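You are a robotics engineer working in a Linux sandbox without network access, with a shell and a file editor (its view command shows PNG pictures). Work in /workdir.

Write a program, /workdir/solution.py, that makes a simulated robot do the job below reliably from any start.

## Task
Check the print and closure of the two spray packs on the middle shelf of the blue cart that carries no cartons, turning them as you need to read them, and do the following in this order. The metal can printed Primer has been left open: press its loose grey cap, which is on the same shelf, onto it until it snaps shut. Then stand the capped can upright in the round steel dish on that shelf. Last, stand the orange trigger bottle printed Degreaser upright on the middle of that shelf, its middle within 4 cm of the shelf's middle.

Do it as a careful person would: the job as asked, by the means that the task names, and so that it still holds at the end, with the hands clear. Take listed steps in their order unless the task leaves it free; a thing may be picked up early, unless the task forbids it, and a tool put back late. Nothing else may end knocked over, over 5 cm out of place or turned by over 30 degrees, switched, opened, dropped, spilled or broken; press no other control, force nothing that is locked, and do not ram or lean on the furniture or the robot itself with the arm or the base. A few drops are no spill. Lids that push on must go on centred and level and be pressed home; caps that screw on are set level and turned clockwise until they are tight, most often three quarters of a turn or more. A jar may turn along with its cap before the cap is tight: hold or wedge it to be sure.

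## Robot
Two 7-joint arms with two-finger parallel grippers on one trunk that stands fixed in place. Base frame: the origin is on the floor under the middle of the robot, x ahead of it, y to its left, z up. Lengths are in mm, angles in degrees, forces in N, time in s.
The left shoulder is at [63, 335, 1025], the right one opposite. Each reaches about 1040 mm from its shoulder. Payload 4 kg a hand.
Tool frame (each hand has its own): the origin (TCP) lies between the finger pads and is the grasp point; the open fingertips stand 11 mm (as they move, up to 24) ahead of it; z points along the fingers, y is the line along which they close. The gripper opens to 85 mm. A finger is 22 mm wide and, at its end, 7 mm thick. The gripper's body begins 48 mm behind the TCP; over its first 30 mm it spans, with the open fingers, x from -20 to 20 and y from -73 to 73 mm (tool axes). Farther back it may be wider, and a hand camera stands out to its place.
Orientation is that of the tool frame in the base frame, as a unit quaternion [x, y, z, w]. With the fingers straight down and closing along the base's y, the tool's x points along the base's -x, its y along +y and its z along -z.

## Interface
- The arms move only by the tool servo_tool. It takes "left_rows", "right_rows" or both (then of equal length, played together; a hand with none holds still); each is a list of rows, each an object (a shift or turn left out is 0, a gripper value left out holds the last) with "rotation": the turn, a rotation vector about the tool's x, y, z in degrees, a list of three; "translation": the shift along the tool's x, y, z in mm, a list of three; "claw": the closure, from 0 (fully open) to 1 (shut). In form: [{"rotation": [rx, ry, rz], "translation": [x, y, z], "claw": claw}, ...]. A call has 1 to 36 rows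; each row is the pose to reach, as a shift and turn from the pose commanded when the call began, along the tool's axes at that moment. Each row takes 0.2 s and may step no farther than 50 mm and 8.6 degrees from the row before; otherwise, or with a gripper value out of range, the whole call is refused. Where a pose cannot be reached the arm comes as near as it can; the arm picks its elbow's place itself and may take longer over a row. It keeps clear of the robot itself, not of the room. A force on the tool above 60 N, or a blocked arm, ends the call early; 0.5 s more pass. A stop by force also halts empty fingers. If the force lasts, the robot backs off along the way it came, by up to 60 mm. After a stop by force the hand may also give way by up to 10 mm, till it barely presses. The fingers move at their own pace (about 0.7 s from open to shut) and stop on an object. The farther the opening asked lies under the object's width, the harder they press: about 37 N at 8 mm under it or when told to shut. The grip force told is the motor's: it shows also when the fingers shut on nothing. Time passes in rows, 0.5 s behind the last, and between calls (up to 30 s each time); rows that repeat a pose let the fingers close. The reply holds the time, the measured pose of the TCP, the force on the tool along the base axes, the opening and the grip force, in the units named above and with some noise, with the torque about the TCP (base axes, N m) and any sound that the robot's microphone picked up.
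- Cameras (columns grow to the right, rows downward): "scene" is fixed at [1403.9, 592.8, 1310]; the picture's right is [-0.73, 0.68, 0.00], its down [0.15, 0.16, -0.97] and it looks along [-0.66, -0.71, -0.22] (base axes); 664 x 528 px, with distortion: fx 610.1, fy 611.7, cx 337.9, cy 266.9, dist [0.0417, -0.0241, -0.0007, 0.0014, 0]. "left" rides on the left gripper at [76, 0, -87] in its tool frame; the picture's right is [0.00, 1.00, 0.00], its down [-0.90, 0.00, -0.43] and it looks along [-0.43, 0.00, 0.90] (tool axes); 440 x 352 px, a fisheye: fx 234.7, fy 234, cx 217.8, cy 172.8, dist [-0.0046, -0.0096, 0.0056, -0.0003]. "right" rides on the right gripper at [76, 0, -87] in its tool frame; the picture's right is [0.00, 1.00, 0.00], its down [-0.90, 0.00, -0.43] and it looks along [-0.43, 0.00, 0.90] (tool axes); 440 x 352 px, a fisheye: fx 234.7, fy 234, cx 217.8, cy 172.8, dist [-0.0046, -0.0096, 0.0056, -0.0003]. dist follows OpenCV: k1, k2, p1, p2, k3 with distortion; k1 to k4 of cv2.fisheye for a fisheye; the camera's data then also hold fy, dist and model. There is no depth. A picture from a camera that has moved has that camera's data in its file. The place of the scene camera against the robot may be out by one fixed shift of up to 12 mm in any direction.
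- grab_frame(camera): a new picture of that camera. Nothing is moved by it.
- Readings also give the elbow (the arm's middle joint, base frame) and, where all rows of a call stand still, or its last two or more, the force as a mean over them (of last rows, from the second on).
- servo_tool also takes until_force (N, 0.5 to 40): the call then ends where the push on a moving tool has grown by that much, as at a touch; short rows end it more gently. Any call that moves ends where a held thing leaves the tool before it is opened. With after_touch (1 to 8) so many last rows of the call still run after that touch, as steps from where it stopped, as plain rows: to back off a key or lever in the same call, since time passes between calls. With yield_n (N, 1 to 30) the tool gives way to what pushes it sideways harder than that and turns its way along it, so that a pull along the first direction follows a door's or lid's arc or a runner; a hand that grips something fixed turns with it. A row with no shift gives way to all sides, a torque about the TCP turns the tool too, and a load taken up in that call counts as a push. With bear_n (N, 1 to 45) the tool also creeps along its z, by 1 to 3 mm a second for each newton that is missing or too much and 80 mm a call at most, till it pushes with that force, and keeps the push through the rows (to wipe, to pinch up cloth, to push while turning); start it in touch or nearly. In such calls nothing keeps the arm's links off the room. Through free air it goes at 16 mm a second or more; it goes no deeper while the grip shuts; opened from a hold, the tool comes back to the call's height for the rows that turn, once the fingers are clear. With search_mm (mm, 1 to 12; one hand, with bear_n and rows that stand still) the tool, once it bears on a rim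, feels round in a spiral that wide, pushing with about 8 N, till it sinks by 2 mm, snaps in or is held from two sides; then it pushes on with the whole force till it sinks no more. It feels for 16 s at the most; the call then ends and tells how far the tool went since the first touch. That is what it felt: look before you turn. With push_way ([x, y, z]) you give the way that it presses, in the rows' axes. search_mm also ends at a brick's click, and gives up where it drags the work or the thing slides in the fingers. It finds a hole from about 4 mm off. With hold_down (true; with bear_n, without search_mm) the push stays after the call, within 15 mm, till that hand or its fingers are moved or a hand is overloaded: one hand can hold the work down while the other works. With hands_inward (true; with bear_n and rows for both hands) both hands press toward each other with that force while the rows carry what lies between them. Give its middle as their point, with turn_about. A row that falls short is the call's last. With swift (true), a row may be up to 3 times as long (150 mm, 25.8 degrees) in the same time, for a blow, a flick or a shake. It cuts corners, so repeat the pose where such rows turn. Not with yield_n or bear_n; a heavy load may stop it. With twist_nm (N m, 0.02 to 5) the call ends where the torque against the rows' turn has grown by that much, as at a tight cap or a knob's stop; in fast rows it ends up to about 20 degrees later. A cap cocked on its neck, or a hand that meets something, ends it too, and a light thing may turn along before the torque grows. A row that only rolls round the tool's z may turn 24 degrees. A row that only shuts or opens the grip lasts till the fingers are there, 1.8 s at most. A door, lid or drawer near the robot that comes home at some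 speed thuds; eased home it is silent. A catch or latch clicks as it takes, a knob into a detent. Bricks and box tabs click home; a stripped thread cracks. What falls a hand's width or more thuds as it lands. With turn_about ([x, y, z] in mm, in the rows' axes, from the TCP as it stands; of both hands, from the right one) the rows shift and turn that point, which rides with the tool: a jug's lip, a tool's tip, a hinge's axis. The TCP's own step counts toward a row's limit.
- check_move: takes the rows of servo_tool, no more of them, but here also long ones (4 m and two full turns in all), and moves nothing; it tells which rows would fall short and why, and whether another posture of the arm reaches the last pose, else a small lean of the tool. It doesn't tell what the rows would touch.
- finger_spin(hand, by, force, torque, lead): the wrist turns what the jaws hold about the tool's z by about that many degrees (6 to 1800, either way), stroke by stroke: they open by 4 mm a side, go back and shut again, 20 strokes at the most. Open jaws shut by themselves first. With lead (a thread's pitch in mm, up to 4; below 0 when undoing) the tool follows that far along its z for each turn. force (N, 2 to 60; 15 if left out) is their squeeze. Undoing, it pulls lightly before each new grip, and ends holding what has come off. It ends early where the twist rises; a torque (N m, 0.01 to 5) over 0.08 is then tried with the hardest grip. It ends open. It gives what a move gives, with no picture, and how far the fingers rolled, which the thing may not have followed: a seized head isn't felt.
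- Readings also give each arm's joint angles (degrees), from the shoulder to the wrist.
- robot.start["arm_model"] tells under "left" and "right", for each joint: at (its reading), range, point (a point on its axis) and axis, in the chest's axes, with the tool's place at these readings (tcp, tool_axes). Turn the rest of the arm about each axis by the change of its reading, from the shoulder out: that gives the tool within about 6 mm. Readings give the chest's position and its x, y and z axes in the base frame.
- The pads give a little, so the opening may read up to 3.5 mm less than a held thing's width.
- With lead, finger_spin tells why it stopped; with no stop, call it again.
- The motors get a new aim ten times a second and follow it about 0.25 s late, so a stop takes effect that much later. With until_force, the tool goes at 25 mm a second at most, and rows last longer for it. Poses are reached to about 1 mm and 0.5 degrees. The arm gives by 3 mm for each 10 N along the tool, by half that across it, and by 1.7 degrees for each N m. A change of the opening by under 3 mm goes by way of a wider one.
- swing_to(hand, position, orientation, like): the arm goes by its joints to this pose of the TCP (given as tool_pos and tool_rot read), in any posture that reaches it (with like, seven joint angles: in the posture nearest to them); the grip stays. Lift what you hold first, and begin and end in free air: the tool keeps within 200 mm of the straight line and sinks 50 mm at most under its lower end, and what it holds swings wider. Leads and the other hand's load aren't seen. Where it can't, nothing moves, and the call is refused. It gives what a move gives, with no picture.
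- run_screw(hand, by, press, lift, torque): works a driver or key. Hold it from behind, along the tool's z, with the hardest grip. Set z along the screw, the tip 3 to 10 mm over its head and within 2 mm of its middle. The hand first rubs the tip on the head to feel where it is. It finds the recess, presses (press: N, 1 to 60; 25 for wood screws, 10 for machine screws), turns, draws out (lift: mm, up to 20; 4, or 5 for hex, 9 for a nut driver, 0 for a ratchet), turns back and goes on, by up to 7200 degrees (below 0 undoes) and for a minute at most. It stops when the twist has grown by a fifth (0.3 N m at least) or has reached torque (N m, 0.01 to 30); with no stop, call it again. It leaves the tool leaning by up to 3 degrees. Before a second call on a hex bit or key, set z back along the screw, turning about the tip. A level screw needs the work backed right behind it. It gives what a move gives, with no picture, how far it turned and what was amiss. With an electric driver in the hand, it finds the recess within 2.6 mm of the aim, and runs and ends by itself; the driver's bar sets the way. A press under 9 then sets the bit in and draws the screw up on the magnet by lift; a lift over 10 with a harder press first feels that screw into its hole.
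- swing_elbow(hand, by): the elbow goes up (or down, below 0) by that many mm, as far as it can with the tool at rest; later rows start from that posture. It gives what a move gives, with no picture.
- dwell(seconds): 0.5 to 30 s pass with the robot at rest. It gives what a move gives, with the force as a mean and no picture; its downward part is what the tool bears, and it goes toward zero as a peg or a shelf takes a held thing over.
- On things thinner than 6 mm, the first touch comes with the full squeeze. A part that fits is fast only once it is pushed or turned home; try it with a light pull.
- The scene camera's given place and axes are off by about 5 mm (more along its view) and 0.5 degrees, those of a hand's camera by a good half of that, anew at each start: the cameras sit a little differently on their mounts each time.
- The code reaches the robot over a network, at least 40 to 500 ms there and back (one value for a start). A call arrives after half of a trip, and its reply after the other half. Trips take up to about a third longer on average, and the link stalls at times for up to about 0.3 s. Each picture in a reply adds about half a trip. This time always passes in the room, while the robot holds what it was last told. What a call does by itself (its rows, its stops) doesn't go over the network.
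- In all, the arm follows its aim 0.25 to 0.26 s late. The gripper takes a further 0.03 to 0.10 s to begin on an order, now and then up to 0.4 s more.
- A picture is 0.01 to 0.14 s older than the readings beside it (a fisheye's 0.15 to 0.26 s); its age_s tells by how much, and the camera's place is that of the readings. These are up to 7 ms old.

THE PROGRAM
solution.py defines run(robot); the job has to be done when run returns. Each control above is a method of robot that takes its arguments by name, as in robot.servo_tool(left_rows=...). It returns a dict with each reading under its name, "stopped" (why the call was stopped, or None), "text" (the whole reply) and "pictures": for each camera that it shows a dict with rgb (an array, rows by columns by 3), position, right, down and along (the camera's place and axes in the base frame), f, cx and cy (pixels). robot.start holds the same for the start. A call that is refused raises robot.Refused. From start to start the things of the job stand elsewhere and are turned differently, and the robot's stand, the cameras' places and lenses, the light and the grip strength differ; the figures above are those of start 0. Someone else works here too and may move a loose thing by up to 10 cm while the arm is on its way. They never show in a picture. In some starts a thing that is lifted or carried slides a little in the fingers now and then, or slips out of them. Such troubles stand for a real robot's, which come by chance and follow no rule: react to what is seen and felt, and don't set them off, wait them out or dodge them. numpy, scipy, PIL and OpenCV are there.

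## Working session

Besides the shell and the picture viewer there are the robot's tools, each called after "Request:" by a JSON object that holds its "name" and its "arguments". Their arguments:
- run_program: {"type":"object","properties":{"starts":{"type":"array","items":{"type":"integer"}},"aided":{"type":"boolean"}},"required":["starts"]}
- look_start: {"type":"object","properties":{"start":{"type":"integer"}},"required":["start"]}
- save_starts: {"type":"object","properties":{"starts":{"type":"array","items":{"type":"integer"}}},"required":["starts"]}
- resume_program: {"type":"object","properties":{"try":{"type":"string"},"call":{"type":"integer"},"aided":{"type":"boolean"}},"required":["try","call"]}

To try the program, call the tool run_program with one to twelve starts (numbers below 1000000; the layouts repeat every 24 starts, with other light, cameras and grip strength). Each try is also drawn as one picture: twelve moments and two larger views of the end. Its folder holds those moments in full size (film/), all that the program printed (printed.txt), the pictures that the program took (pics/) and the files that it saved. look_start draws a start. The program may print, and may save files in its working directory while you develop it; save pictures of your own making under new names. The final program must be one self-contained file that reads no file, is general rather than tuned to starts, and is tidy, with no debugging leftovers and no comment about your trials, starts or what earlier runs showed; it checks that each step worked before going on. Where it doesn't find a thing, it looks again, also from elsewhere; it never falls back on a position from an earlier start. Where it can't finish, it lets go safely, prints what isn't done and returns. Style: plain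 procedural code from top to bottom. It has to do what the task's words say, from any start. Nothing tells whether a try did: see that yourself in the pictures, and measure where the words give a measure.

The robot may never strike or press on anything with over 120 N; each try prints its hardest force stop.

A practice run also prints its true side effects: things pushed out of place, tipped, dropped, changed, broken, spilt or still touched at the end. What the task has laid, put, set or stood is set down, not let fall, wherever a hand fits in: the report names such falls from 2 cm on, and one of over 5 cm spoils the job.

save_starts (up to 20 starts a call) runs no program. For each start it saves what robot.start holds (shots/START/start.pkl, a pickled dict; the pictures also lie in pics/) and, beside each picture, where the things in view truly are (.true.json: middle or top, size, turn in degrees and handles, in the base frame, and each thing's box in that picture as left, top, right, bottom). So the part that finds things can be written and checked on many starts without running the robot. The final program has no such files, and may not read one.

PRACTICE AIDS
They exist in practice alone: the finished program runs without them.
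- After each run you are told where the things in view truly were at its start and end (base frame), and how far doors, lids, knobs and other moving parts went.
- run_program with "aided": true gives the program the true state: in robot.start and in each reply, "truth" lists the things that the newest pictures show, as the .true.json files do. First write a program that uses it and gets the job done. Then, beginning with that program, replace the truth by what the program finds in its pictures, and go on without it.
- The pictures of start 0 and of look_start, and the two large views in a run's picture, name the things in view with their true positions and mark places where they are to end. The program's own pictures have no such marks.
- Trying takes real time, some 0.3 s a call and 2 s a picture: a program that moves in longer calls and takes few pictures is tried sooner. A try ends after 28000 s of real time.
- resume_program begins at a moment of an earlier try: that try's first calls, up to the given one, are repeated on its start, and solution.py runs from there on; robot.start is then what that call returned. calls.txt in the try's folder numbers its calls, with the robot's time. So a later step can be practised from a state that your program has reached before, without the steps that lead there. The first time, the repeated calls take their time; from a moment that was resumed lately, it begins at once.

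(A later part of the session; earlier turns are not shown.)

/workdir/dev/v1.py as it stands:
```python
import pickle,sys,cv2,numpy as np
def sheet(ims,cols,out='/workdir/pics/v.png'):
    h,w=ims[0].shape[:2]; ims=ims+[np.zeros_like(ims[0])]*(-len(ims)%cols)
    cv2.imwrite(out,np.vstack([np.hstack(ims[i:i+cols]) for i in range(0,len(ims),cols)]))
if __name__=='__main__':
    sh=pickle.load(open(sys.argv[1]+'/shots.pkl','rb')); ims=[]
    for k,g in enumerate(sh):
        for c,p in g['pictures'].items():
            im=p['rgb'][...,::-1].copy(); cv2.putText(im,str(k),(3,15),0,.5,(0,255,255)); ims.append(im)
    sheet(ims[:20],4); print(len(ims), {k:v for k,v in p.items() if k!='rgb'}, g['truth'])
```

```bash
cd /workdir && cat dev/p5_job.py dev/p9_dev.py
```

```text
# ---------------------------------------------------------------- looking

def hand_view(job, picture):
    """A hand camera's picture, with the camera's place corrected and the gripper left out."""
    position, axes = tool_pose(job)
    if job.hand not in job.shifts:
        job.shifts[job.hand] = camera_shift(make_view(picture), position, axes)[0]
    view = make_view(picture, axes @ job.shifts[job.hand])
    for box in hand_boxes(reading(job, "opening"))[:5]:
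        cover(view, np.minimum(box_points(box, 20), [12, np.inf, np.inf]) @ axes.T + position)
    return view


def take_view(job):
    if job.held:
        job.things[job.held] = held_place(job)
    return hand_view(job, note(job, job.robot.grab_frame(camera=job.hand))["pictures"][job.hand])


def without(job, view, names):
    """The view with these things left out."""
    view = dict(view, free=view["free"].copy())
    for name in names:
        for cylinder in BODIES[name]:
            cover(view, placed(body_points([cylinder]), job.things[name]))
    return view


def apart(a, b):
    return np.linalg.norm(a[..., :2] - b[:2], axis=-1)


def clear_view(job, view, name, place):
    """The view without what stands in front of the place."""
    return without(job, view, [other for other, at in job.things.items() if other not in (name, "dish")
                               and apart(at, view["eye"]) < apart(place, view["eye"]) + 20])


def in_sight(job, view, name):
    place = job.things[name]
    pixels = project(view, placed(body_points(BODIES[name]), place))
    return sample(clear_view(job, view, name, place)["free"], pixels[None]).mean() > 0.7


def fit_near(job, view, name, place):
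    return fit_thing(clear_view(job, view, name, place), name, place)


def search(job, view, name):
    """The best fit of a standing thing anywhere on the shelf where the other things leave room for it."""
    others = [other for other in job.things if other != name]
    feet = placed(grid(np.arange(-190, 195, 10), np.arange(-205, 210, 10), [SHELF_Z]), job.carts[0])
    for other in others:
        distance = apart(feet, job.things[other])
        in_dish = (distance < 20) & ("dish" in (name, other))
        feet[in_dish & (other == "dish"), 2] += DISH_FLOOR
        feet = feet[in_dish | (distance > BODIES[name][0][1] + BODIES[other][0][1] - 10)]
    rest = without(job, view, others)
    places = [np.c_[feet, np.full(len(feet), yaw)] for yaw in (range(0, 360, 60) if name == "bottle" else [0])]
    scores = np.concatenate([thing_match(rest, name, part, 5) for part in places])
    places = np.concatenate(places)
    fits = []
    for _ in range(4):
        guess = places[scores.argmax()]
        fits.append(fit_thing(rest, name, guess, steps=(5, 2.5, 1.2)))
        scores[np.linalg.norm((places - guess) * [1, 1, 0, 0.2], axis=1) < 25] = 0
    place, score = fit_near(job, view, name, max(fits, key=lambda fit: fit[1])[0])
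    return place, score * (np.abs((place[:3] - job.carts[0][:3]) @ turn_z(job.carts[0][3]))[:2].max() < 215)


def find(job, view, name):
    """Note where the thing stands, where it was or else anywhere on the shelf; tells whether it was seen."""
    place, score = fit_near(job, view, name, job.things[name]) if name in job.things else (None, 0)
    if score < SEEN[name] or apart(place, job.things[name]) > 14:
        place, score = search(job, view, name)
    if score >= SEEN[name]:
        job.things[name] = place
    return score >= SEEN[name]


def look(job, wanted=None):
    """Bring the places of the standing things up to date."""
    view = take_view(job)
    names = [name for name in job.things if name == wanted or name != job.held and in_sight(job, view, name)]
    seen = [name for name in names if find(job, view, name)]
    if wanted and wanted not in seen:
        raise Trouble(f"the {wanted} is not where it was")


def survey(job):
    """Find the cart and everything on its shelf, from more than one side if need be."""
    missing = ["can", "bottle", "dish", "cap"]
    for index, spot in enumerate(look_spots(job)):
        if index and crowding(job, job.hand, spot[None], hand_points(85)) == np.inf:
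            continue
        travel(job, spot)
        set_opening(job, 85)
        view = take_view(job)
        cart, score = fit_cart(view, job.carts[0])
        if index == 0 and score >= SEEN["cart"]:
            job.carts[0] = cart
        for name in list(missing):
            if name in missing and find(job, view, name):
                missing.remove(name)
                if name == "can":
                    opened, capped = (outline_match(view, shape, job.things["can"][None], 0.5)[0]
                                      for shape in ("open can", "capped can"))
                    job.capped = capped > opened - 0.07
                    if job.capped and "cap" in missing:
                        missing.remove("cap")
                        job.things.pop("cap", None)
        if not missing:
            return
    raise Trouble("not found standing on the shelf: " + ", ".join(missing))


# ---------------------------------------------------------------- picking up and putting down

def is_holding(job):
    return abs(reading(job, "opening") - job.grip.width) < 8 and reading(job, "grip_force") > 4


def fit_held(view, name, place, spot):
    """Where a thing held at the spot is: at the place, unless it fits clearly better lower or farther out."""
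    depth = 0 if name == "cap" else 1
    lowest = max(SHELF_Z - 8, spot[2] - max(top for *_, top in BODIES[name]))
    slides = grid(np.unique(depth * np.arange(-15, 28, 3)), [0], np.arange(6, min(lowest - place[2], 0), -2))
    places = place + np.c_[slides @ turn_z(-spot[3]), np.zeros(len(slides))]
    guesses = place, places[thing_match(view, name, places, 1.8).argmax()]
    same, slid = (fit_thing(view, name, guess, (depth, depth, 1), (1.2, 0.6, 0.3)) for guess in guesses)
    return slid if slid[1] > same[1] + 0.08 else same


def check_hold(job):
    """Measure how the thing sits in the fingers, since it may have slid."""
    if not is_holding(job):
        set_opening(job, job.grip.width - 11)
    if not is_holding(job):
        raise Trouble(f"the {job.held} has slipped out")
    place, score = fit_held(take_view(job), job.held, held_place(job), as_spot(job.aim))
    if score < SEEN_CLOSE:
        raise Trouble(f"the {job.held} does not sit right in the fingers")
    take_hold(job, place)


def take_hold(job, place):
    spot = as_spot(tool_pose(job))
    job.hold = np.r_[(place[:3] - spot[:3]) @ turn_z(spot[3]) * [1, 0, 1], place[3] - spot[3]]


def close_in(job, name, grip, place_of, onward=None):
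    """Bring the fingers around the thing and shut them, with the hand that also suits what comes after."""
    for _ in range(4):
        ways = {hand: stance(job, hand, name, [place_of(job)], [grip]) for hand in SIDE}
        costs = {hand: ways[hand][0] + (stance(job, hand, name, *onward)[0] if onward else 0) + 200 * (hand != job.hand)
                 for hand in SIDE}
        hand = min(costs, key=costs.get)
        if costs[hand] == np.inf:
            raise Trouble(f"there is no room to handle the {name}")
        _, place, yaw = ways[hand]
        use_hand(job, hand)
        travel(job, backed(grip_spot(place, yaw, grip), STAND_OFF))
        look(job, name)
        spot = grip_spot(place_of(job), yaw, grip)
        if apart(place_of(job), place) < 12 and approach_cost(job, hand, spot, grip) < np.inf:
            break
    else:
        raise Trouble(f"the {name} does not stay in place")
    job.grip = grip
    set_opening(job, grip.opening)
    for distance in (42, 0):
        move(job, [backed(spot, distance)], 5, until_force=4)
        settle(job, backed(spot, distance), 1.5)
        place, score = fit_near(job, take_view(job), name, job.things[name])
        if score < SEEN_CLOSE or apart(place, job.things[name]) > 7:
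            raise Trouble(f"the {name} is not where it was")
        job.things[name] = place
        spot = grip_spot(place_of(job), yaw, grip)
    set_opening(job, grip.width - 11)
    if not is_holding(job):
        raise Trouble(f"the fingers missed the {name}")


def lift(job):
    """Raise the held thing to its carrying height, making up for any slide.

    At full stretch the shoulder may only take the weight; the bottle then skims the mat.
    """
    for _ in range(4):
        if -job.hold[2] > job.grip.height + 48:
            raise Trouble(f"the {job.held} has slid too far through the fingers")
        short = SHELF_Z + job.grip.lift - job.aim[0][2] - job.hold[2]
        if short < 5:
            return
        spot = raised(as_spot(job.aim), short)
        if crowding(job, job.hand, spot[None], hand_points(job.grip.width), [job.held]) == np.inf:
            break
        move(job, [spot], 7)
        check_hold(job)
    raise Trouble(f"the {job.held} does not come up")


def carry(job, goal):
    """Take the held thing to over the goal in short stages, checking the hold after each."""
    way = free_way(job, at_height(job, goal))
    for stage in between([as_spot(job.aim), *way], 40, 12):
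        for _ in range(3):
            stopped = glide(job, [at_height(job, stage)], 8, until_force=3.5)
            check_hold(job)
            lift(job)
            if not stopped:
                break
        else:
            raise Trouble(f"the {job.held} meets something on its way")


def pick_up(job, name, grip, *onward):
    close_in(job, name, grip, lambda job: job.things[name], onward)
    job.held, job.origin = name, job.things[name]
    take_hold(job, job.origin)
    lift(job)


def let_go(job):
    """Open the fingers and draw them straight back."""
    set_opening(job, job.grip.opening)
    job.aim = tool_pose(job)
    spot = as_spot(job.aim)
    if job.held == "bottle":
        guess = np.r_[held_place(job)[:2], SHELF_Z, held_place(job)[3]]
        place, score = fit_thing(take_view(job), "bottle", guess)
        job.things["bottle"] = place if score >= SEEN_CLOSE else guess
        free = grip_spot(job.things["bottle"], spot[3], job.grip)
        sideways = turn_z(spot[3])[:, 1]
        spot[:3] += sideways * np.clip((free - spot)[:3] @ sideways, -7, 7)
        spot[2] = free[2]
        glide(job, [spot], 4, until_force=4)
    job.held = job.grip = None
    glide(job, [backed(spot, 55)], 7)
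    set_opening(job, 85)
    glide(job, [backed(spot, STAND_OFF)])


def put_down(job, places, grips):
    """Carry the held thing to one of the places, lower it until it stands and let go."""
    cost, place, yaw = stance(job, job.hand, job.held, places, grips, [job.held])
    if cost == np.inf:
        raise Trouble(f"there is no room to put the {job.held} down")
    carry(job, grip_spot(place, yaw, job.grip, job.hold))
    for _ in range(2):
        spot = grip_spot(place, yaw, job.grip, job.hold)
        touched = glide(job, [at_height(job, spot), raised(spot, -12)], 2.5, until_force=2.5)
        check_hold(job)
        if touched and abs(held_place(job)[2] - place[2]) < 7:
            job.things[job.held] = np.r_[held_place(job)[:2], place[2], held_place(job)[3]]
            let_go(job)
            return
    raise Trouble(f"the {job.held} did not come to stand where it should")


def recover(job):
    """After trouble: put back what is held, or at least lower it until it rests, and free the hand."""
    if job.held and is_holding(job):
        try:
            lift(job)
            put_down(job, [job.origin], [job.grip])
        except Trouble:
            if job.held and is_holding(job):
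                glide(job, [raised(as_spot(job.aim), SHELF_Z - 10 - held_place(job)[2])], 3, until_force=2.5)
    if job.grip:
        let_go(job)


# ---------------------------------------------------------------- the job

def front_places(job):
    """Places along the shelf's front rail, where a level hand can get down to the cap; the nearest first."""
    feet = placed(grid([-184], np.arange(-160, 161, 20), [SHELF_Z]), job.carts[0])
    return [np.r_[foot, 0] for foot in feet[np.argsort(apart(feet, job.things["cap"]))]]


def cap_seat(job):
    return job.things["can"] + [0, 0, CAP_SEAT, 0]


def dish_floor(job):
    return job.things["dish"] + [0, 0, DISH_FLOOR, 0]


def shelf_middle(job):
    """The shelf's middle, and places close around it in case something stands in the way."""
    feet = [(0, 0, SHELF_Z)] + [turn_z(angle) @ [18, 0, SHELF_Z] for angle in range(0, 360, 45)]
    return [np.r_[foot, job.things["bottle"][3]] for foot in placed(np.array(feet), job.carts[0])]


def press_home(job):
    """Press the gripped cap down until it snaps, ease off and let go."""
    down = (tool_pose(job)[1].T @ [0, 0, -1]).tolist()
    for force in (20, 28):
        servo(job, [{}] * 10, bear_n=force, push_way=down)
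        if job.snapped:
            break
    servo(job, [{}] * 10, bear_n=1, push_way=down)
    job.things.pop("cap", None)
    let_go(job)
    if not job.snapped:
        raise Trouble("the cap did not snap")


def cap_the_can(job):
    """There is no headroom to press the cap on with a tilted hand, so it is first brought to the front."""
    if min(stance(job, hand, "cap", [job.things["cap"]], [CAP_LEVEL])[0] for hand in SIDE) > 2500:
        pick_up(job, "cap", CAP_FROM_ABOVE, front_places(job), [CAP_LEVEL, CAP_FROM_ABOVE], ["cap"])
        put_down(job, front_places(job), [CAP_LEVEL, CAP_FROM_ABOVE])
    pick_up(job, "cap", CAP_LEVEL, [cap_seat(job)], [CAP_LEVEL], ["cap", "can"])
    for _ in range(4):
        cost, seat, yaw = stance(job, job.hand, "cap", [cap_seat(job)], [CAP_LEVEL], ["cap", "can"])
        if cost == np.inf:
            raise Trouble("there is no room to bring the cap over the can")
        before = raised(backed(grip_spot(seat, yaw, CAP_LEVEL, job.hold), STAND_OFF), -88)
        travel(job, before, 14)
        check_hold(job)
        look(job, "can")
        if apart(cap_seat(job), seat) < 12:
            break
    else:
        raise Trouble("the can does not stay in place")
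    if job.hold[2] < -CAP_LEVEL.height - 7:
        raise Trouble("the cap has slid down in the fingers")
    seated = grip_spot(cap_seat(job), yaw, CAP_LEVEL, job.hold)
    above = np.r_[raised(seated, 34)[:4], -8]
    way = [before, np.r_[before[:2], above[2:]], above]
    if crowding(job, job.hand, between(way, 18, 5), hand_points(CAP_LEVEL.width), ["cap", "can"]) == np.inf:
        raise Trouble("there is no headroom over the can")
    move(job, way[1:2], 16)
    settle(job, way[1], 2)
    move(job, [above, raised(seated, 12)], 5, until_force=3)
    settle(job, raised(seated, 12))
    touched = glide(job, [raised(seated, -8)], 2, until_force=3)
    check_hold(job)
    if not touched or abs(held_place(job)[2] - cap_seat(job)[2]) > 5:
        move(job, way[::-1], 10)
        raise Trouble("the cap did not come to lie on the can's rim")
    press_home(job)


def press_loose_cap(job):
    close_in(job, "can", CAP_LEVEL, cap_seat)
    press_home(job)


def stand_can_in_dish(job):
    pick_up(job, "can", CAN_GRIP, [dish_floor(job)], [CAN_GRIP], ["can"])
    look(job)
    put_down(job, [dish_floor(job)], [CAN_GRIP])


def centre_bottle(job):
    pick_up(job, "bottle", COLLAR_GRIP, shelf_middle(job), [COLLAR_GRIP], ["bottle"])
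    look(job)
    put_down(job, shelf_middle(job), [COLLAR_GRIP])


def steps_left(job):
    """What the last survey shows is still to be done, in order."""
    things = job.things
    steps = []
    if not (job.capped and job.snapped):
        steps.append(("press the cap onto the can", press_loose_cap if job.capped else cap_the_can))
    if "can" not in things or "dish" not in things or apart(things["can"], things["dish"]) > 20:
        steps.append(("stand the can in the dish", stand_can_in_dish))
    if "bottle" not in things or apart(things["bottle"], job.carts[0]) > 28:
        steps.append(("stand the bottle on the middle of the shelf", centre_bottle))
    return steps


def face_the_cart(job):
    """Find the cart that carries no cartons and bring the better placed hand in front of it."""
    views = [make_view(job.robot.grab_frame(camera="scene")["pictures"]["scene"])]
    for bearing in (None, 0, 30):
        for job.hand in SIDE:
            if bearing is not None:
                swing(job, np.r_[rest_spot(job.hand, bearing * SIDE[job.hand])[:4], 35])
            views.append(take_view(job))
        job.carts = sorted(find_carts(views), key=lambda cart: carton_share(views, cart))
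        if job.carts and carton_share(views, job.carts[0]) < 0.2:
            break
    else:
        raise Trouble("there is no blue cart without cartons in view")
    middle = cart_spot(job, 0, 50, 1036, 0, 4)[None]
    job.hand, worker = sorted(SIDE, key=lambda hand: reach_gaps(hand, middle)[0])
    use_hand(job, worker)


def run(robot):
    job = SimpleNamespace(robot=robot, readings=dict(robot.start), shifts={}, carts=[], things={}, hand=None, aim=None,
                          at_cart=False, grip=None, held=None, hold=None, origin=None, capped=False, snapped=False)
    tried = []
    for _ in range(12):
        try:
            if not job.at_cart:
                face_the_cart(job)
            survey(job)
            steps = steps_left(job)
            if not steps:
                print("Done: the can is capped and stands in the dish, the bottle stands on the middle of the shelf.")
                return
            words, step = steps[0]
            if tried.count(words) == 4:
                break
            tried.append(words)
            print("Next:", words)
            step(job)
        except (Trouble, robot.Refused) as trouble:
            print("Trouble:", trouble)
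            recover(job)
    print("Not done:", "; ".join(words for words, _ in steps_left(job)))


# ================= DEV HARNESS
import pickle, time, traceback, sys
np.set_printoptions(suppress=True, linewidth=250, precision=1)
_LOG = open('log.txt', 'w'); _SHOTS = []; _J = []; _T = {}
def _log(*a): print(*a, file=_LOG, flush=True)
def _cf(p):
    j = _J[0]
    if not j.carts: return np.array(p)
    c = _T.get('cart', j.carts[0]); q = np.array(p, float); q[:3] = (q[:3] - c[:3]) @ turn_z(c[3])
    if len(q) == 5: q[3] -= c[3]
    return q
def _truth(r):
    T = {t['name']: t for t in r.get('truth', [])}; out = {}
    f = lambda t: np.array([*t['centre'][:2], t['foot_top_z'][0], 0., t.get('tilt', 0)])
    if 'left blue cart middle shelf' in T: _T['cart'] = np.array([*T['left blue cart middle shelf']['top'][:2], 0, -10.])
    for n, k in (('cap', 'lid'), ('can', 'spray can'), ('dish', 'steel parts dish'), ('bottle', 'degreaser bottle')):
        if k in T: out[n] = f(T[k])
    if 'bottle' in out:
        b = out['bottle']; b[3] = T['degreaser bottle']['yaw'] + 180; b[:2] -= 8.3 * turn_z(b[3])[:2, 0]
    for n, p in out.items():
        if n not in _T or np.abs(p - _T[n])[[0, 1, 2, 4]].max() > 2.5 and (n != (_J and _J[0].held) or p[4] > 2.5):
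            _log('      TRUE', n, _cf(p[:3]) if _J else p[:3], 'yaw', p[3], 'tilt', p[4])
        _T[n] = p
    _T['now'] = out
class _Robot:
    def __init__(s, r): s.r = r; s.start = r.start; s.Refused = r.Refused; _truth(r.start); s.n = 0
    def __getattr__(s, name):
        def call(**kw):
            r = getattr(s.r, name)(**kw); s.n += 1; j = _J[0]
            if name == 'grab_frame':
                _truth(r); _SHOTS.append(dict(pictures=r['pictures'], truth=r.get('truth'), pose=tool_pose(j), opening=reading(j, 'opening'), shift=j.shifts.get(j.hand), held=j.held, things=dict(j.things), carts=list(j.carts), by=sys._getframe(2).f_code.co_name, call=s.n))
                _log('   pic', len(_SHOTS) - 1, 'call', s.n)
            else:
                h = j.hand; pose = np.array(r[h + '_tool_pos']), Rotation.from_quat(r[h + '_tool_rot']).as_matrix()
                who = [f.name for f in traceback.extract_stack()[:-1] if f.name not in ('servo', 'glide', 'move', 'run', 'call', 'wrapped', '_run')][-2:]
                _log(s.n, 't%.0f' % r['clock'], h[0], '/'.join(who), _cf(as_spot(pose)), 'F', np.array(r[h + '_force']), 'o', r[h + '_opening'], r[h + '_grip_force'], 'q', np.round(r[h + '_joint angles']).astype(int), (r['stopped'] or '')[:150],
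                     {k: v for k, v in r.items() if not k.startswith(('left_', 'right_', 'chest', 'clock', 'text', 'stopped', 'truth', 'pictures')) and 'joints allow' not in k} or '')
                _truth(r)
            return r
        return call
def _wrap(name, after):
    fn = globals()[name]
    def wrapped(*a, **k):
        t = time.process_time(); out = fn(*a, **k); after(out, time.process_time() - t, *a, **k); return out
    globals()[name] = wrapped
def _err(name, place):
    t = _T.get('now', {}).get(name)
    return '' if t is None else 'err %s' % np.r_[(place[:3] - t[:3]) @ turn_z(-10.), (place[3] - t[3] + 180) % 360 - 180 if name == 'bottle' else 0]
_wrap('fit_near', lambda o, t, job, view, name, place: _log('      fit', name, _cf(o[0]), '%.2f' % o[1], _err(name, o[0])))
_wrap('search', lambda o, t, job, view, name: _log('      ^search %.1fs' % t))
_wrap('stance', lambda o, t, job, hand, name, *a: _log('      stance', hand, name, '%.0f' % o[0], _cf(o[1]), 'yaw %.0f' % (o[2] - job.carts[0][3]), '%.1fs' % t))
_wrap('fit_cart', lambda o, t, *a: _log('      cart', o[0], '%.2f' % o[1]))
_wrap('take_hold', lambda o, t, job, place: _log('      hold', job.hold, _err(job.held, held_place(job))))
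_wrap('fit_thing', lambda o, t, view, name, guess, scales=(1, 1, 0), steps=(): _log('      inhand %.2f' % o[1]) if scales[2] else None)
_wrap('face_the_cart', lambda *a: None)
_ftc = face_the_cart
def face_the_cart(job): _J.append(job); job.hand = job.hand or 'left'; _ftc(job)
_print = print
def print(*a, **k):
    if 'file' not in k: _print('>>>', *a, file=_LOG)
    _print(*a, **k)
_run = run
def run(robot):
    try: _run(_Robot(robot))
    except Exception: _log(traceback.format_exc()); _print(traceback.format_exc()[-600:])
    finally: pickle.dump(_SHOTS, open('shots.pkl', 'wb'))
```

```bash
cd /workdir && cat dev/x3.py dev/xb.py dev/xf.sh dev/shots.py dev/t16.py dev/lg.sh dev/st.py; ls runs | tail -30
```

```text
def tb(job):
    b = {t['name']: t for t in job.readings['truth']}['degreaser bottle']; yaw = b['yaw'] + 180
    return np.r_[np.array(b['centre'][:2]) - 8.3 * turn_z(yaw)[:2, 0], 885, yaw], b['tilt']
def pic(job, tag):
    take_view(job); p, t = tb(job); s = as_spot(tool_pose(job))
    _log('   ==', tag, 'inhand', ((p[:3] - s[:3]) @ turn_z(s[3])), 'relyaw %.0f' % (p[3] - s[3]), 'tilt', t, 'F', np.array(reading(job, 'force')), 'T', 100 * np.array(reading(job, 'wrist_torque')), 'o', reading(job, 'opening'))
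    return p, t
def _run(robot):
    job = SimpleNamespace(robot=robot, readings=dict(robot.start), shifts={}, carts=[], things={}, hand=None, aim=None,
                          at_cart=False, grip=None, held=None, hold=None, origin=None, capped=False, snapped=False)
    face_the_cart(job); survey(job)
    close_in(job, 'bottle', COLLAR_GRIP, lambda job: job.things['bottle'])
    yaw = as_spot(job.aim)[3]
    V = [(10, 168, 0, 41, 160), (10, 168, 8, 37, None), (10, 168, 8, 41, None), (10, 168, 8, 41, 160), (18, 170, 8, 37, None), (18, 170, 8, 41, 160)]
    if job.carts[0][1] > 0: V = V[::-1]
    for d, h, th, o, down in V:
        _log('===== variant', d, h, th, o, down)
        set_opening(job, 38); p, t = pic(job, 'before')
        if t > 3: break
        s = grip_spot(p, yaw, COLLAR_GRIP._replace(ahead=0, aside=-1)); glide(job, [s], 5)
        s = grip_spot(p, yaw, COLLAR_GRIP._replace(ahead=-d, height=h, aside=0, pitch=4 - th))
        set_opening(job, 34); glide(job, [s], 4); set_opening(job, 21); pic(job, 'gripped')
        s = np.r_[raised(s, 10)[:4], 4]
        glide(job, [s], 4); glide(job, [raised(s, -16)], 2.5, until_force=2.5); pic(job, 'touch')
        set_opening(job, o); job.aim = tool_pose(job); s = as_spot(job.aim); pic(job, 'open')
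        if down: s[2] = 885 + down; glide(job, [s], 4, until_force=4); pic(job, 'down')
        for back in (15, 30, 45, 60):
            glide(job, [backed(s, back)], 7); p, t = pic(job, 'back %d' % back)
            if back >= 45 and t > 3:
                _log('   HOOKED'); glide(job, [backed(s, 25)], 7); break
        p, t = pic(job, 'after')
        if t <= 3: glide(job, [backed(grip_spot(p, yaw, COLLAR_GRIP), 42)], 7) if back == 60 and t <= 3 else None
        set_opening(job, 41)

# ---- experiment base
np.set_printoptions(suppress=True, linewidth=250, precision=1)
def mk(robot, hand):
    job = SimpleNamespace(robot=robot, readings=dict(robot.start), shifts={}, carts=[], things={}, hand=hand, aim=None,
                          at_cart=True, grip=None, held=None, hold=None, origin=None, capped=False, snapped=False)
    job.aim = tool_pose(job); return job
def show(job, tag, key='degreaser bottle'):
    r = job.readings; T = {t['name']: t for t in r.get('truth', [])}; t = T.get(key)
    print(tag, 't%.1f' % r['clock'], as_spot(tool_pose(job)), 'F', np.array(reading(job, 'force')), 'o', reading(job, 'opening'), reading(job, 'grip_force'), 'q', np.array(reading(job, 'joint angles'))[:4],
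          t and (t['centre'], t['tilt'], t['yaw']), (r['stopped'] or '')[:60])
def btruth(job, tag):
    r = job.readings; t = {t['name']: t for t in r.get('truth', [])}; b = t.get('degreaser bottle'); s = as_spot(tool_pose(job))
    tr = t.get('degreaser bottle trigger')
    print(tag, 't%.1f' % r['clock'], s, 'F', np.array(reading(job, 'force')), 'T', np.array(reading(job, 'wrist_torque')) * 100, 'o', reading(job, 'opening'), reading(job, 'grip_force'),
          b and ('inhand', (np.array(b['centre']) - s[:3]) @ turn_z(s[3]), 'tilt', b['tilt'], 'yaw', b['yaw']), (r['stopped'] or '')[:30])
def snap(job, tag):
    note(job, job.robot.grab_frame(camera=job.hand)); btruth(job, tag)
# full experiment build: real program + harness + script that defines _run(robot)
cd /workdir/dev; cat p1_head.py p2_see.py p2b_cart.py p3_plan.py p4_move.py p5_job.py xb.py p9_dev.py "$@" > ../solution.py
# offline access to the shots of aided dev runs
import pickle,glob,sys,numpy as np,cv2
import final as F
from final import *
np.set_printoptions(suppress=True,linewidth=220,precision=1)
def truths(g):
    T={t['name']:t for t in g['truth'] or []}; out={}
    f=lambda t:np.array([*t['centre'][:2],t['foot_top_z'][0],0.,t.get('tilt',0)])
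    for n,k in (('cap','lid'),('can','spray can'),('dish','steel parts dish'),('bottle','degreaser bottle')):
        if k in T: out[n]=f(T[k])
    if 'bottle' in out:
        b=out['bottle']; b[3]=T['degreaser bottle']['yaw']+180; b[:2]-=8.3*turn_z(b[3])[:2,0]
    return out
def view_of(g):
    p=list(g['pictures'].values())[0]; P,R=g['pose']
    v=make_view(p,R@g['shift'])
    for b in hand_boxes(g['opening'])[:5]: cover(v,np.minimum(box_points(b,20),[12,np.inf,np.inf])@R.T+P)
    return v
def shots(*pats):
    for pat in pats:
        for r in sorted(glob.glob(f'/workdir/runs/{pat}*/shots.pkl')):
            for i,g in enumerate(pickle.load(open(r,'rb'))):
                if g['shift'] is not None and g['truth'] and 'scene' not in g['pictures']: yield r.split('/')[3],i,g
def draw(view,name,place,S=2,col=(0,255,0),im=None):
    if im is None: im=cv2.resize(view['rgb'][...,::-1].copy(),None,fx=S,fy=S,interpolation=cv2.INTER_CUBIC)
    keep=F.edge_match
    def spy(view,ends,tone,reach):
        for a,b in project(view,ends)[0]: cv2.line(im,tuple(((a+.5)*S*8-4).astype(int)),tuple(((b+.5)*S*8-4).astype(int)),col,1,cv2.LINE_AA,3)
    F.edge_match=spy; outline_match(view,name,place[None],0); F.edge_match=keep
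    return im
def sheet(ims,cols,out='/workdir/pics/v.png'):
    ims=ims+[np.zeros_like(ims[0])]*(-len(ims)%cols)
    cv2.imwrite(out,np.vstack([np.hstack(ims[i:i+cols]) for i in range(0,len(ims),cols)]))
from shots import *
import final_016 as O, collections
D=collections.defaultdict(list); rng=np.random.default_rng(0)
def old(M,view,name,held,yaw):
    depth = 0 if name == "cap" else 1
    slides = grid(np.unique(depth * np.arange(-15, 28, 3)), [0], np.arange(-46, 8, 2))
    places = held + np.c_[slides @ turn_z(-yaw), np.zeros(len(slides))]
    guess = places[M.thing_match(view, name, places, 1.8).argmax()]
    return M.fit_thing(view, name, guess, (depth, depth, 1), (1.2, 0.6, 0.3))
for r,i,g in shots('016','012'):
    T=truths(g); n=g['held']
    if g['by']!='check_hold' or n not in sys.argv[1:] or n not in T or T[n][4]>4: continue
    t=T[n][:4]; s=as_spot(g['pose']); v=view_of(g); held=g['things'][n]
    for nm,fn in (('old',lambda:old(O,v,n,held,s[3])),('new',lambda:F.fit_held(v,n,held,s) if hasattr(F,'fit_held') else old(F,v,n,held,s[3]))):
        p,sc=fn(); e=p-t; row=np.r_[sc*100,(e[:3]@turn_z(s[3])),e[3]*(n=='bottle')]; D[n+' '+nm].append(row)
        if nm=='new' and (abs(row[1])>7 or abs(row[3])>4): print(r,i,n,row,'guess err',(held-t)[:3]@turn_z(s[3]))
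for k,v in sorted(D.items()):
    v=np.array(v); print(k,len(v),'score',np.percentile(v[:,0],[0,10,50]),'mean',v[:,1:].mean(0),'sd',v[:,1:].std(0),'lo',v[:,1:].min(0),'hi',v[:,1:].max(0))
# usage: lg.sh RUN PATTERN N  : N lines after the first match
f=/workdir/runs/$1/log.txt
n=$(grep -n -m1 "$2" $f | cut -d: -f1)
sed -n "${n},$((n+$3))p" $f | cut -c1-${4:-200}
import re,glob,sys,numpy as np,collections
np.set_printoptions(suppress=True,linewidth=200,precision=1)
D=collections.defaultdict(list)
for pat in sys.argv[1:]:
  for f in sorted(glob.glob(f'../runs/{pat}*/log.txt')):
    last='';step='';sc=None;o=85;prevhold=None
    for l in open(f):
        if l.startswith('>>> Next'): step=l.split()[2]+l.split()[4]
        m=re.match(r'\d+ t\d+ (\w) (\S+) .* o (\S+) ',l)
        if m: last=m[2]; o=float(m[3])
        m=re.match(r'\s+inhand (\S+)',l)
        if m: sc=float(m[1])
        m=re.match(r'\s+hold \[([^\]]*)\] err \[([^\]]*)\]',l)
        if m:
            h=np.array(m[1].split(),float)
            if sc is not None:
                D[('hold',step,last)].append(np.r_[sc*100,np.array(m[2].split(),float)])
                if np.abs(h-prevhold)[:3].max()>5: print('slide',f[8:20],step,last,(h-prevhold))
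            prevhold=h; sc=None
        m=re.match(r'\s+fit (\w+) \[[^\]]*\] (\S+) err \[([^\]]*)\]',l)
        if m and (last.startswith('survey') or (m[1] in step and 'close_in' in last) or m[1]=='can' and last=='cap_the_can/travel' or m[1]=='dish' and step=='standcan'):
            D[('fit '+m[1],step if not last.startswith('survey') else '',last)].append(np.r_[float(m[2])*100,np.array(m[3].split(),float)])
for k,v in sorted(D.items()):
    v=np.array(v); print(*k,len(v),'score',np.percentile(v[:,0],[0,10,50]),'err lo',np.percentile(v[:,1:],2,axis=0),'hi',np.percentile(v[:,1:],98,axis=0))
014_start31
015_start31
016_start25
016_start26
016_start27
016_start29
016_start30
016_start31
016_start33
016_start36
016_start38
016_start39
016_start41
016_start42
017_start25
017_start29
017_start30
017_start31
017_start37
017_start38
017_start40
017_start42
017_start43
017_start44
017_start45
017_start46
018_start46
019_start46
020_start31
020_start40
```

View /workdir/start0/pics/000_scene.png

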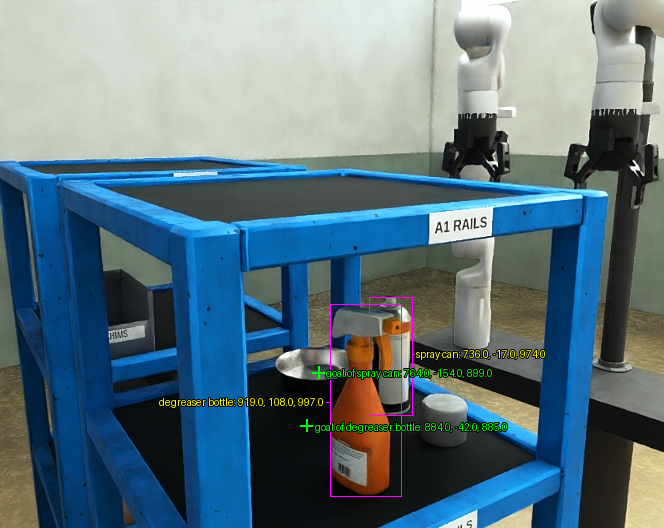

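```bash
cd /workdir && grep -n "==\|HOOK" runs/020_start31/log.txt | cut -c1-170 | head -70; echo; grep -n "==\|HOOK" runs/020_start40/log.txt | cut -c1-170 | head -50
```

```text
36:===== variant 10 168 0 41 160
39:   == before inhand [  -2.7   -0.3 -159.5] relyaw 98 tilt 0 F [-0.2 -0.3  0.4] T [0. 2. 1.] o 38.5
45:   == gripped inhand [  -8.6    0.6 -167.7] relyaw 92 tilt 0 F [ 0.4 -0.5 -0.9] T [-3. -2.  0.] o 32.6
51:   == touch inhand [  -8.     0.7 -167.7] relyaw 92 tilt 0 F [ 0.5 -0.8 -3.4] T [-13. -11.   1.] o 32.6
54:   == open inhand [  -8.     0.9 -167.8] relyaw 92 tilt 1 F [ 0.2 -0.7 -1.8] T [ 6. -1. -1.] o 40.5
57:   == down inhand [ -10.2   -0.1 -159.6] relyaw 89 tilt 0 F [-0.6 -0.7 -0.8] T [-1.  4.  1.] o 40.5
60:   == back 15 inhand [   4.7   -0.7 -161.8] relyaw 89 tilt 0 F [-0.2 -0.3  0.1] T [ 1. -3.  2.] o 40.5
63:   == back 30 inhand [  19.9   -1.1 -161.9] relyaw 89 tilt 0 F [ 0.  -0.2  0.6] T [-1.  1. -2.] o 40.5
66:   == back 45 inhand [  34.1   -0.2 -163.1] relyaw 89 tilt 0 F [ 0.8  0.4 -0.3] T [ 2. -2. -1.] o 40.5
69:   == back 60 inhand [  49.8   -0.3 -163.7] relyaw 89 tilt 0 F [-0.3  0.6  0.1] T [-2. -1. -2.] o 40.5
71:   == after inhand [  49.8   -0.3 -163.7] relyaw 89 tilt 0 F [-0.3  0.6  0.1] T [-2. -1. -2.] o 40.5
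73:===== variant 10 168 8 37 None
75:   == before inhand [  41.9    1.2 -162.7] relyaw 89 tilt 0 F [0.5 0.1 0.3] T [ 3. -2.  2.] o 40.5
81:   == gripped inhand [  -8.3   -0.2 -168.1] relyaw 88 tilt 0 F [ 0.5  0.7 -0.2] T [-4.  1.  1.] o 32.1
87:   == touch inhand [ -16.4   -0.1 -167.9] relyaw 89 tilt 7 F [-0.6  0.3 -3.3] T [  3. -10.  -1.] o 32.1
90:   == open inhand [ -17.3   -0.  -168.5] relyaw 89 tilt 7 F [-0.7 -0.4  0.1] T [ 3. -1.  1.] o 36.8
94:   == back 15 inhand [ -12.3   -0.4 -168. ] relyaw 88 tilt 2 F [ 0.3 -0.1 -3.2] T [11. -3.  1.] o 36.5
98:   == back 30 inhand [  -8.9   -4.  -169.2] relyaw 88 tilt 3 F [-0.1 -0.1 -3.6] T [  5. -11.  -1.] o 36.7
102:   == back 45 inhand [  -6.5   -6.9 -170.6] relyaw 86 tilt 6 F [-0.7  0.7 -4.4] T [ 7. -8. -2.] o 36.7
103:   HOOKED
107:   == after inhand [ -14.    -6.5 -170.1] relyaw 87 tilt 6 F [-1.4 -1.1  1.5] T [-3. -4. -6.] o 36.7
109:===== variant 10 168 8 41 None
111:   == before inhand [ -14.5   -5.6 -169.7] relyaw 86 tilt 7 F [-0.2 -0.5 -0.9] T [ 0. -2. -3.] o 40.8

37:===== variant 18 170 8 41 160
40:   == before inhand [  -0.8   -0.6 -160.2] relyaw 96 tilt 0 F [ 0.6  0.9 -0.4] T [3. 1. 2.] o 37.4
47:   == gripped inhand [ -15.7    1.2 -169.9] relyaw 82 tilt 1 F [ 1.5  1.6 -0.1] T [ -2. -21.   0.] o 33.7
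53:   == touch inhand [ -23.6    1.4 -168.2] relyaw 82 tilt 8 F [-0.6  0.  -2.8] T [  3. -17.   0.] o 33.8
56:   == open inhand [ -22.6    1.4 -167.8] relyaw 82 tilt 8 F [-0.3  0.5 -2.3] T [ 7. -6. -3.] o 41.0
59:   == down inhand [ -22.7    1.1 -161.4] relyaw 82 tilt 8 F [-0.6  0.6  0.5] T [0. 1. 2.] o 41.0
63:   == back 15 inhand [ -18.8    1.1 -162.3] relyaw 80 tilt 3 F [0.3 0.1 0.5] T [ 2. -1.  0.] o 41.0
67:   == back 30 inhand [  -8.4    1.1 -162.4] relyaw 79 tilt 0 F [0.  0.9 1.3] T [-1. -4.  2.] o 41.0
70:   == back 45 inhand [   6.4    3.2 -162.7] relyaw 79 tilt 0 F [-0.4 -0.6 -0.2] T [-1.  0.  2.] o 41.0
73:   == back 60 inhand [  21.8    2.7 -163.6] relyaw 79 tilt 0 F [-0.4 -0.1  0.8] T [-1.  1. -2.] o 41.0
75:   == after inhand [  21.8    2.7 -163.6] relyaw 79 tilt 0 F [-0.4 -0.1  0.8] T [-1.  1. -2.] o 41.0
77:===== variant 18 170 8 37 None
79:   == before inhand [  42.8    2.8 -163.1] relyaw 79 tilt 0 F [ 0.7 -0.4 -1.1] T [1. 1. 3.] o 41.0
85:   == gripped inhand [ -18.5    0.6 -170.2] relyaw 77 tilt 0 F [ 0.2 -1.  -0.4] T [-6. -6.  3.] o 32.5
91:   == touch inhand [ -26.9   -0.4 -168.7] relyaw 77 tilt 8 F [ 0.5 -0.2 -2.7] T [  0. -21.  -2.] o 32.5
94:   == open inhand [ -25.9    0.7 -168.6] relyaw 78 tilt 8 F [ 0.3 -0.4 -2.2] T [ 7. -6.  4.] o 36.9
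98:   == back 15 inhand [ -20.6   -0.6 -169. ] relyaw 78 tilt 4 F [ 0.5  0.6 -4. ] T [  6. -11.  -1.] o 36.9
102:   == back 30 inhand [ -16.9   -4.3 -169.8] relyaw 78 tilt 5 F [-0.8  0.  -2.9] T [  6. -12.   0.] o 36.9
106:   == back 45 inhand [ -17.2   -7.1 -171.5] relyaw 77 tilt 7 F [ 0.6  0.1 -2.9] T [  7. -12.  -2.] o 36.9
107:   HOOKED
111:   == after inhand [ -23.8   -7.4 -171.2] relyaw 78 tilt 10 F [ 0.3 -1.2 -0.4] T [ 3.  1. -2.] o 36.9
113:===== variant 10 168 8 41 160
116:   == before inhand [ -24.3   -7.1 -171. ] relyaw 78 tilt 10 F [ 0.7 -0.5 -0.2] T [ 2. -2.  1.] o 37.8
```

```bash
cd /workdir && tail -75 runs/019_start46/log.txt | cut -c1-190 | head -75
```

```text
      TRUE cap [ 814. -231. 1046.] yaw 0.0 tilt 0.0
      TRUE can [ 814. -231.  899.] yaw 0.0 tilt 0.0
      TRUE dish [ 815. -233.  885.] yaw 0.0 tilt 0.0
      TRUE bottle [946.  -87.1 898. ] yaw 76.0 tilt 1.0
   pic 0 call 1
      inhand 0.32
      inhand 0.32
      hold [  -1.7   -0.  -157.7   78.9] err [ 0.3 -0.8  2.6  3.8]
>>> regrip t183.6 [ 947.8  -87.9 1058.3    0.9    4.1] F [ 0.5  0.6 -5.5] T [-2. -1. -2.] o 32.6 34.2 ('inhand', array([  0.3,   8.9, -47.3]), 'tilt', 1, 'yaw', -104.0) 
>>> [  -1.7   -0.  -157.7   78.9]
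      stance right bottle 44 [ -0.9  -1.7 885.   78.9] yaw 6 0.1s
2 t187 r put_down/carry [   1.1   -1.7 1058.3    6.3    3.9] F [ 0.1  0.4 -5.1] o 32.6 33.9 q [ 16  58 -12  67 -41 -43  42]  
   pic 1 call 3
      inhand 0.37
      inhand 0.37
      hold [  -4.1    0.  -158.3   76.2] err [-1.8 -0.   2.   0.5]
4 t189 r <module>/put_down [   3.8   -1.2 1055.8    6.4    3.8] F [-0.1  1.2 -4.3] o 32.8 0.1 q [ 16  58 -12  67 -41 -43  42] stopped in row 4 (right hand): the force on the tool changed by 
      TRUE bottle [ -6.9  -6.4 882. ] yaw 77.0 tilt 5.0
5 t190 r check_hold/set_opening [   3.9   -1.  1055.4    6.4    3.8] F [ 0.2 -0.5 -5. ] o 32.0 33.7 q [ 16  58 -12  67 -41 -43  42]  
      TRUE bottle [-13.5  -3.5 883. ] yaw 77.0 tilt 8.0
   pic 2 call 6
      inhand 0.30
      inhand 0.30
      hold [  -5.9   -0.  -168.2   83.4] err [11.5  1.8  4.2  2.8]
7 t193 r let_go/set_opening [   4.    -1.3 1056.3    6.3    3.6] F [ 0.  -0.1  0.5] o 41.1 0.1 q [ 16  58 -12  67 -41 -43  42]  
      TRUE bottle [-11.9  -7.4 881. ] yaw 83.0 tilt 8.0
   pic 3 call 8
9 t196 r put_down/let_go [   3.3   -0.4 1046.3    6.4    3.6] F [ 0.3 -0.7  1.1] o 41.1 0.0 q [ 16  59 -12  67 -40 -44  41]  
10 t199 r put_down/let_go [ -50.9   -6.7 1048.7    6.4    3.7] F [ 0.1 -0.5 -0.9] o 41.1 0.1 q [ 17  53 -13  80 -38 -51  36]  
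      TRUE bottle [-42.9 -10.8 881. ] yaw 82.0 tilt 10.0
11 t200 r let_go/set_opening [ -51.2   -7.1 1047.6    6.4    3.5] F [-0.1 -0.2  0.4] o 84.6 0.0 q [ 17  54 -13  80 -38 -51  36]  
      TRUE bottle [-62.8   2.2 877. ] yaw 73.0 tilt 21.0
12 t201 r put_down/let_go [ -81.2  -10.7 1050.5    6.4    3.3] F [-0.1  0.2  0.1] o 84.6 0.2 q [ 18  51 -13  86 -38 -55  33]  
      TRUE bottle [-94.   -0.2 878. ] yaw 72.0 tilt 19.0
   pic 4 call 13
>>> end t201.4 [ 853.2 -117.4 1050.5   -3.6    3.3] F [-0.1  0.2  0.1] T [ 1. -3. -1.] o 84.6 0.2 ('inhand', array([ -9.5,  19.9, -52.5]), 'tilt', 19, 'yaw', -108.0) 
```

```bash
cd /workdir && grep -n ">>>" runs/017_start46/log.txt; n=$(grep -n "Next: stand the bottle" runs/017_start46/log.txt | head -1 | cut -d: -f1); sed -n "$((n+22)),$((n+85))p" runs/017_start46/log.txt | cut -c1-175
```

```text
23:>>> Next: press the cap onto the can
111:>>> Next: stand the can in the dish
141:>>> Trouble: the can has slipped out
153:>>> Next: stand the can in the dish
237:>>> Trouble: not found standing on the shelf: cap
244:>>> Next: stand the bottle on the middle of the shelf
280:>>> Trouble: the bottle has slipped out
313:>>> Trouble: not found standing on the shelf: bottle
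343:>>> Trouble: not found standing on the shelf: bottle
379:>>> Trouble: not found standing on the shelf: bottle, cap
409:>>> Trouble: not found standing on the shelf: bottle
433:>>> Trouble: not found standing on the shelf: bottle
457:>>> Trouble: not found standing on the shelf: bottle
489:>>> Trouble: not found standing on the shelf: bottle, dish
490:>>> Not done: stand the bottle on the middle of the shelf
      hold [  -5.1   -0.  -157.1   76.3] err [-1.5 -1.2  2.7  0.6]
   pic 42 call 109
      stance right bottle 44 [ -0.9  -1.7 885.   90.6] yaw 6 0.1s
110 t177 r put_down/carry [  11.2  108.2 1045.    19.8    4.6] F [-0.1  0.9 -4.7] o 32.5 33.9 q [ 18  64 -15  54 -31 -30  41]  
   pic 43 call 111
      inhand 0.31
      inhand 0.31
      hold [  -3.8    0.  -157.7   76.3] err [-1.2 -1.   2.3  0.1]
112 t180 r put_down/carry [   9.6   71.7 1048.6   15.2    4.3] F [-0.1 -1.2 -4.9] o 32.5 33.8 q [ 17  62 -14  59 -35 -35  41]  
   pic 44 call 113
      inhand 0.32
      inhand 0.32
      hold [  -2.     0.  -158.    78.1] err [ 0.4 -1.   2.6  2.3]
114 t183 r put_down/carry [   7.8   46.5 1060.4   12.     3.8] F [-0.2  0.  -0.6] o 34.6 0.1 q [ 16  60 -14  62 -38 -38  42] stopped in row 5 (right hand): the force on the to
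>>> Trouble: the bottle has slipped out
115 t185 r let_go/set_opening [   8.    46.7 1060.4   12.     4. ] F [ 0.5 -0.3 -0.9] o 38.7 0.2 q [ 16  60 -14  61 -38 -37  43]  
   pic 45 call 116
117 t187 r recover/let_go [   7.6   48.3 1042.1   11.5    4.1] F [0.6 0.1 0. ] o 40.6 0.1 q [ 17  62 -13  61 -37 -39  42]  
118 t190 r recover/let_go [ -46.4   37.3 1046.6   11.5    4. ] F [ 0.2 -0.1 -1.3] o 40.6 0.0 q [ 18  55 -14  76 -35 -47  37]  
      TRUE bottle [-49.   24.6 877. ] yaw 83.0 tilt 15.0
119 t191 r let_go/set_opening [ -46.5   37.1 1046.1   11.6    4.1] F [ 0.2 -0.6 -1.3] o 85.1 0.1 q [ 18  55 -14  76 -35 -47  37]  
      TRUE bottle [-59.8  39.  873. ] yaw 82.0 tilt 23.0
120 t192 r recover/let_go [ -75.9   31.  1047.3   11.4    3.8] F [ 0.2 -1.2 -2.4] o 85.1 0.1 q [ 18  53 -14  83 -34 -51  34]  
      TRUE bottle [-85.   33.7 873. ] yaw 77.0 tilt 26.0
121 t195 r survey/travel [-331.9   -2.1 1042.6    0.1   24.7] F [-0.5 -0.1  0.1] o 85.1 0.0 q [ 32  30 -24 108 -82 -62  52]  
      TRUE bottle [-299.5   25.5  888. ] yaw 72.0 tilt 34.0
   pic 46 call 122
      cart [ 932.5 -121.3    0.    -9.3] 0.46
      fit can [ -95.4 -131.4  899.    -6.1] 0.45 err [ 4.7 -2.1  0.   0. ]
      fit bottle [ 22.1  52.5 885.  143.7] 0.08 err [321.6  27.   -3.   71.7]
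      fit bottle [233.  -81.6 885.  181.8] 0.31 err [ 532.5 -107.    -3.   109.8]
      ^search 1.5s
      fit dish [ -98.4 -130.5  885.     0. ] 0.34 err [0.3 0.7 0.  0. ]
123 t199 r survey/travel [-331.9  118.4 1041.5  -15.    24.6] F [ 0.  -0.6 -1.6] o 85.1 0.1 q [ 48  50 -22  68 -96 -84  66]  
      TRUE bottle [-304.   120.8  888. ] yaw 49.0 tilt 32.0
   pic 47 call 124
      cart [ 934.3 -121.9    0.    -9.6] 0.48
      fit bottle [  7.6  43.5 885.  173.7] 0.22 err [311.6 -77.3  -3.  124.7]
      fit bottle [269.1 -16.4 885.  158.7] 0.34 err [ 573.1 -137.2   -3.   109.7]
      ^search 1.7s
125 t204 r survey/travel [-331.  -122.1 1042.2   14.8   24.9] F [ 0.1 -0.2 -4.5] o 85.1 0.1 q [  5  16 -25 132 -42 -40  31]  
      TRUE bottle [-350.3  -91.5  854. ] yaw 91.0 tilt 11.0
   pic 48 call 126
      cart [ 931.9 -122.5    0.    -8.9] 0.43
      fit bottle [  3.   35.9 885.  126. ] 0.07 err [353.3 127.4  31.   35. ]
      fit bottle [ 104.1 -104.8  885.   -46.2] 0.20 err [ 454.4  -13.3   31.  -137.2]
      ^search 1.5s
>>> Trouble: not found standing on the shelf: bottle
127 t208 r survey/travel [-332.9   -2.8 1040.7    0.2   24.8] F [ 0.3 -1.4 -6.1] o 85.1 0.0 q [ 32  30 -24 108 -82 -62  51]  
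      TRUE bottle [-341.9   32.1  852. ] yaw 75.0 tilt 10.0
   pic 49 call 128
      cart [ 934.3 -121.3    0.    -9.8] 0.43
      fit can [-101.9 -128.7  899.    -6.1] 0.44 err [-1.9  0.6  0.   0. ]
      fit bottle [ 24.2  52.8 885.  142.8] 0.09 err [366.1  20.7  33.   67.8]
      fit bottle [262.4 -83.4 885.  -23.4] 0.33 err [ 604.3 -115.5   33.   -98.4]
      ^search 1.4s
      fit dish [ -98.3 -130.1  885.     0. ] 0.34 err [0.4 1.1 0.  0. ]
      fit dish [ -98.2 -130.1  885.     0. ] 0.34 err [0.5 1.1 0.  0. ]
      ^search 0.1s
129 t212 r survey/travel [-333.2  117.6 1040.4  -15.    24.9] F [ 0.3 -0.6 -5.6] o 85.1 0.1 q [ 47  50 -23  69 -96 -84  66]  
      TRUE bottle [-332.   153.6  852. ] yaw 59.0 tilt 11.0
   pic 50 call 130
      cart [ 934.4 -121.3    0.    -9.5] 0.44
      fit bottle [ 19.4  40.1 885.  173.7] 0.21 err [ 351.3 -113.5   33.   114.7]
```

```bash
cd /workdir/dev && cat sv.py && python3 sv.py 019_start46 3 1.3 1 2 3 4
```

```text
# python3 sv.py RUN COLS SCALE idx... (or RUN:idx) -> pics/v.png
import pickle,sys,cv2,numpy as np
from v1 import sheet
run,cols,S=sys.argv[1],int(sys.argv[2]),float(sys.argv[3]); ims=[]; C={}
for a in sys.argv[4:]:
    r,k=(a.split(':') if ':' in a else (run,a))
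    if r not in C: C[r]=pickle.load(open(f'/workdir/runs/{r}/shots.pkl','rb'))
    g=C[r][int(k)]; p=list(g['pictures'].values())[0]
    im=cv2.resize(p['rgb'][...,::-1].copy(),None,fx=S,fy=S,interpolation=cv2.INTER_CUBIC); cv2.putText(im,r[-7:]+' '+k,(3,15),0,.5,(0,255,255)); ims.append(im)
    if g['truth']: print(a,[(t['name'][:9],t['centre'],t.get('tilt'),t.get('yaw'),t.get('foot_top_z')) for t in g['truth'] if t['name'] in ('degreaser bottle',)])
sheet(ims,cols)
1 [('degreaser', [936.0, -115.0, 1011.0], 0, -108.0, [898.0, 1123.0])]
2 [('degreaser', [923.0, -114.0, 999.0], 8, -103.0, [883.0, 1116.0])]
3 [('degreaser', [923.0, -118.0, 999.0], 8, -97.0, [881.0, 1118.0])]
4 [('degreaser', [845.0, -97.0, 998.0], 19, -108.0, [878.0, 1119.0])]
```

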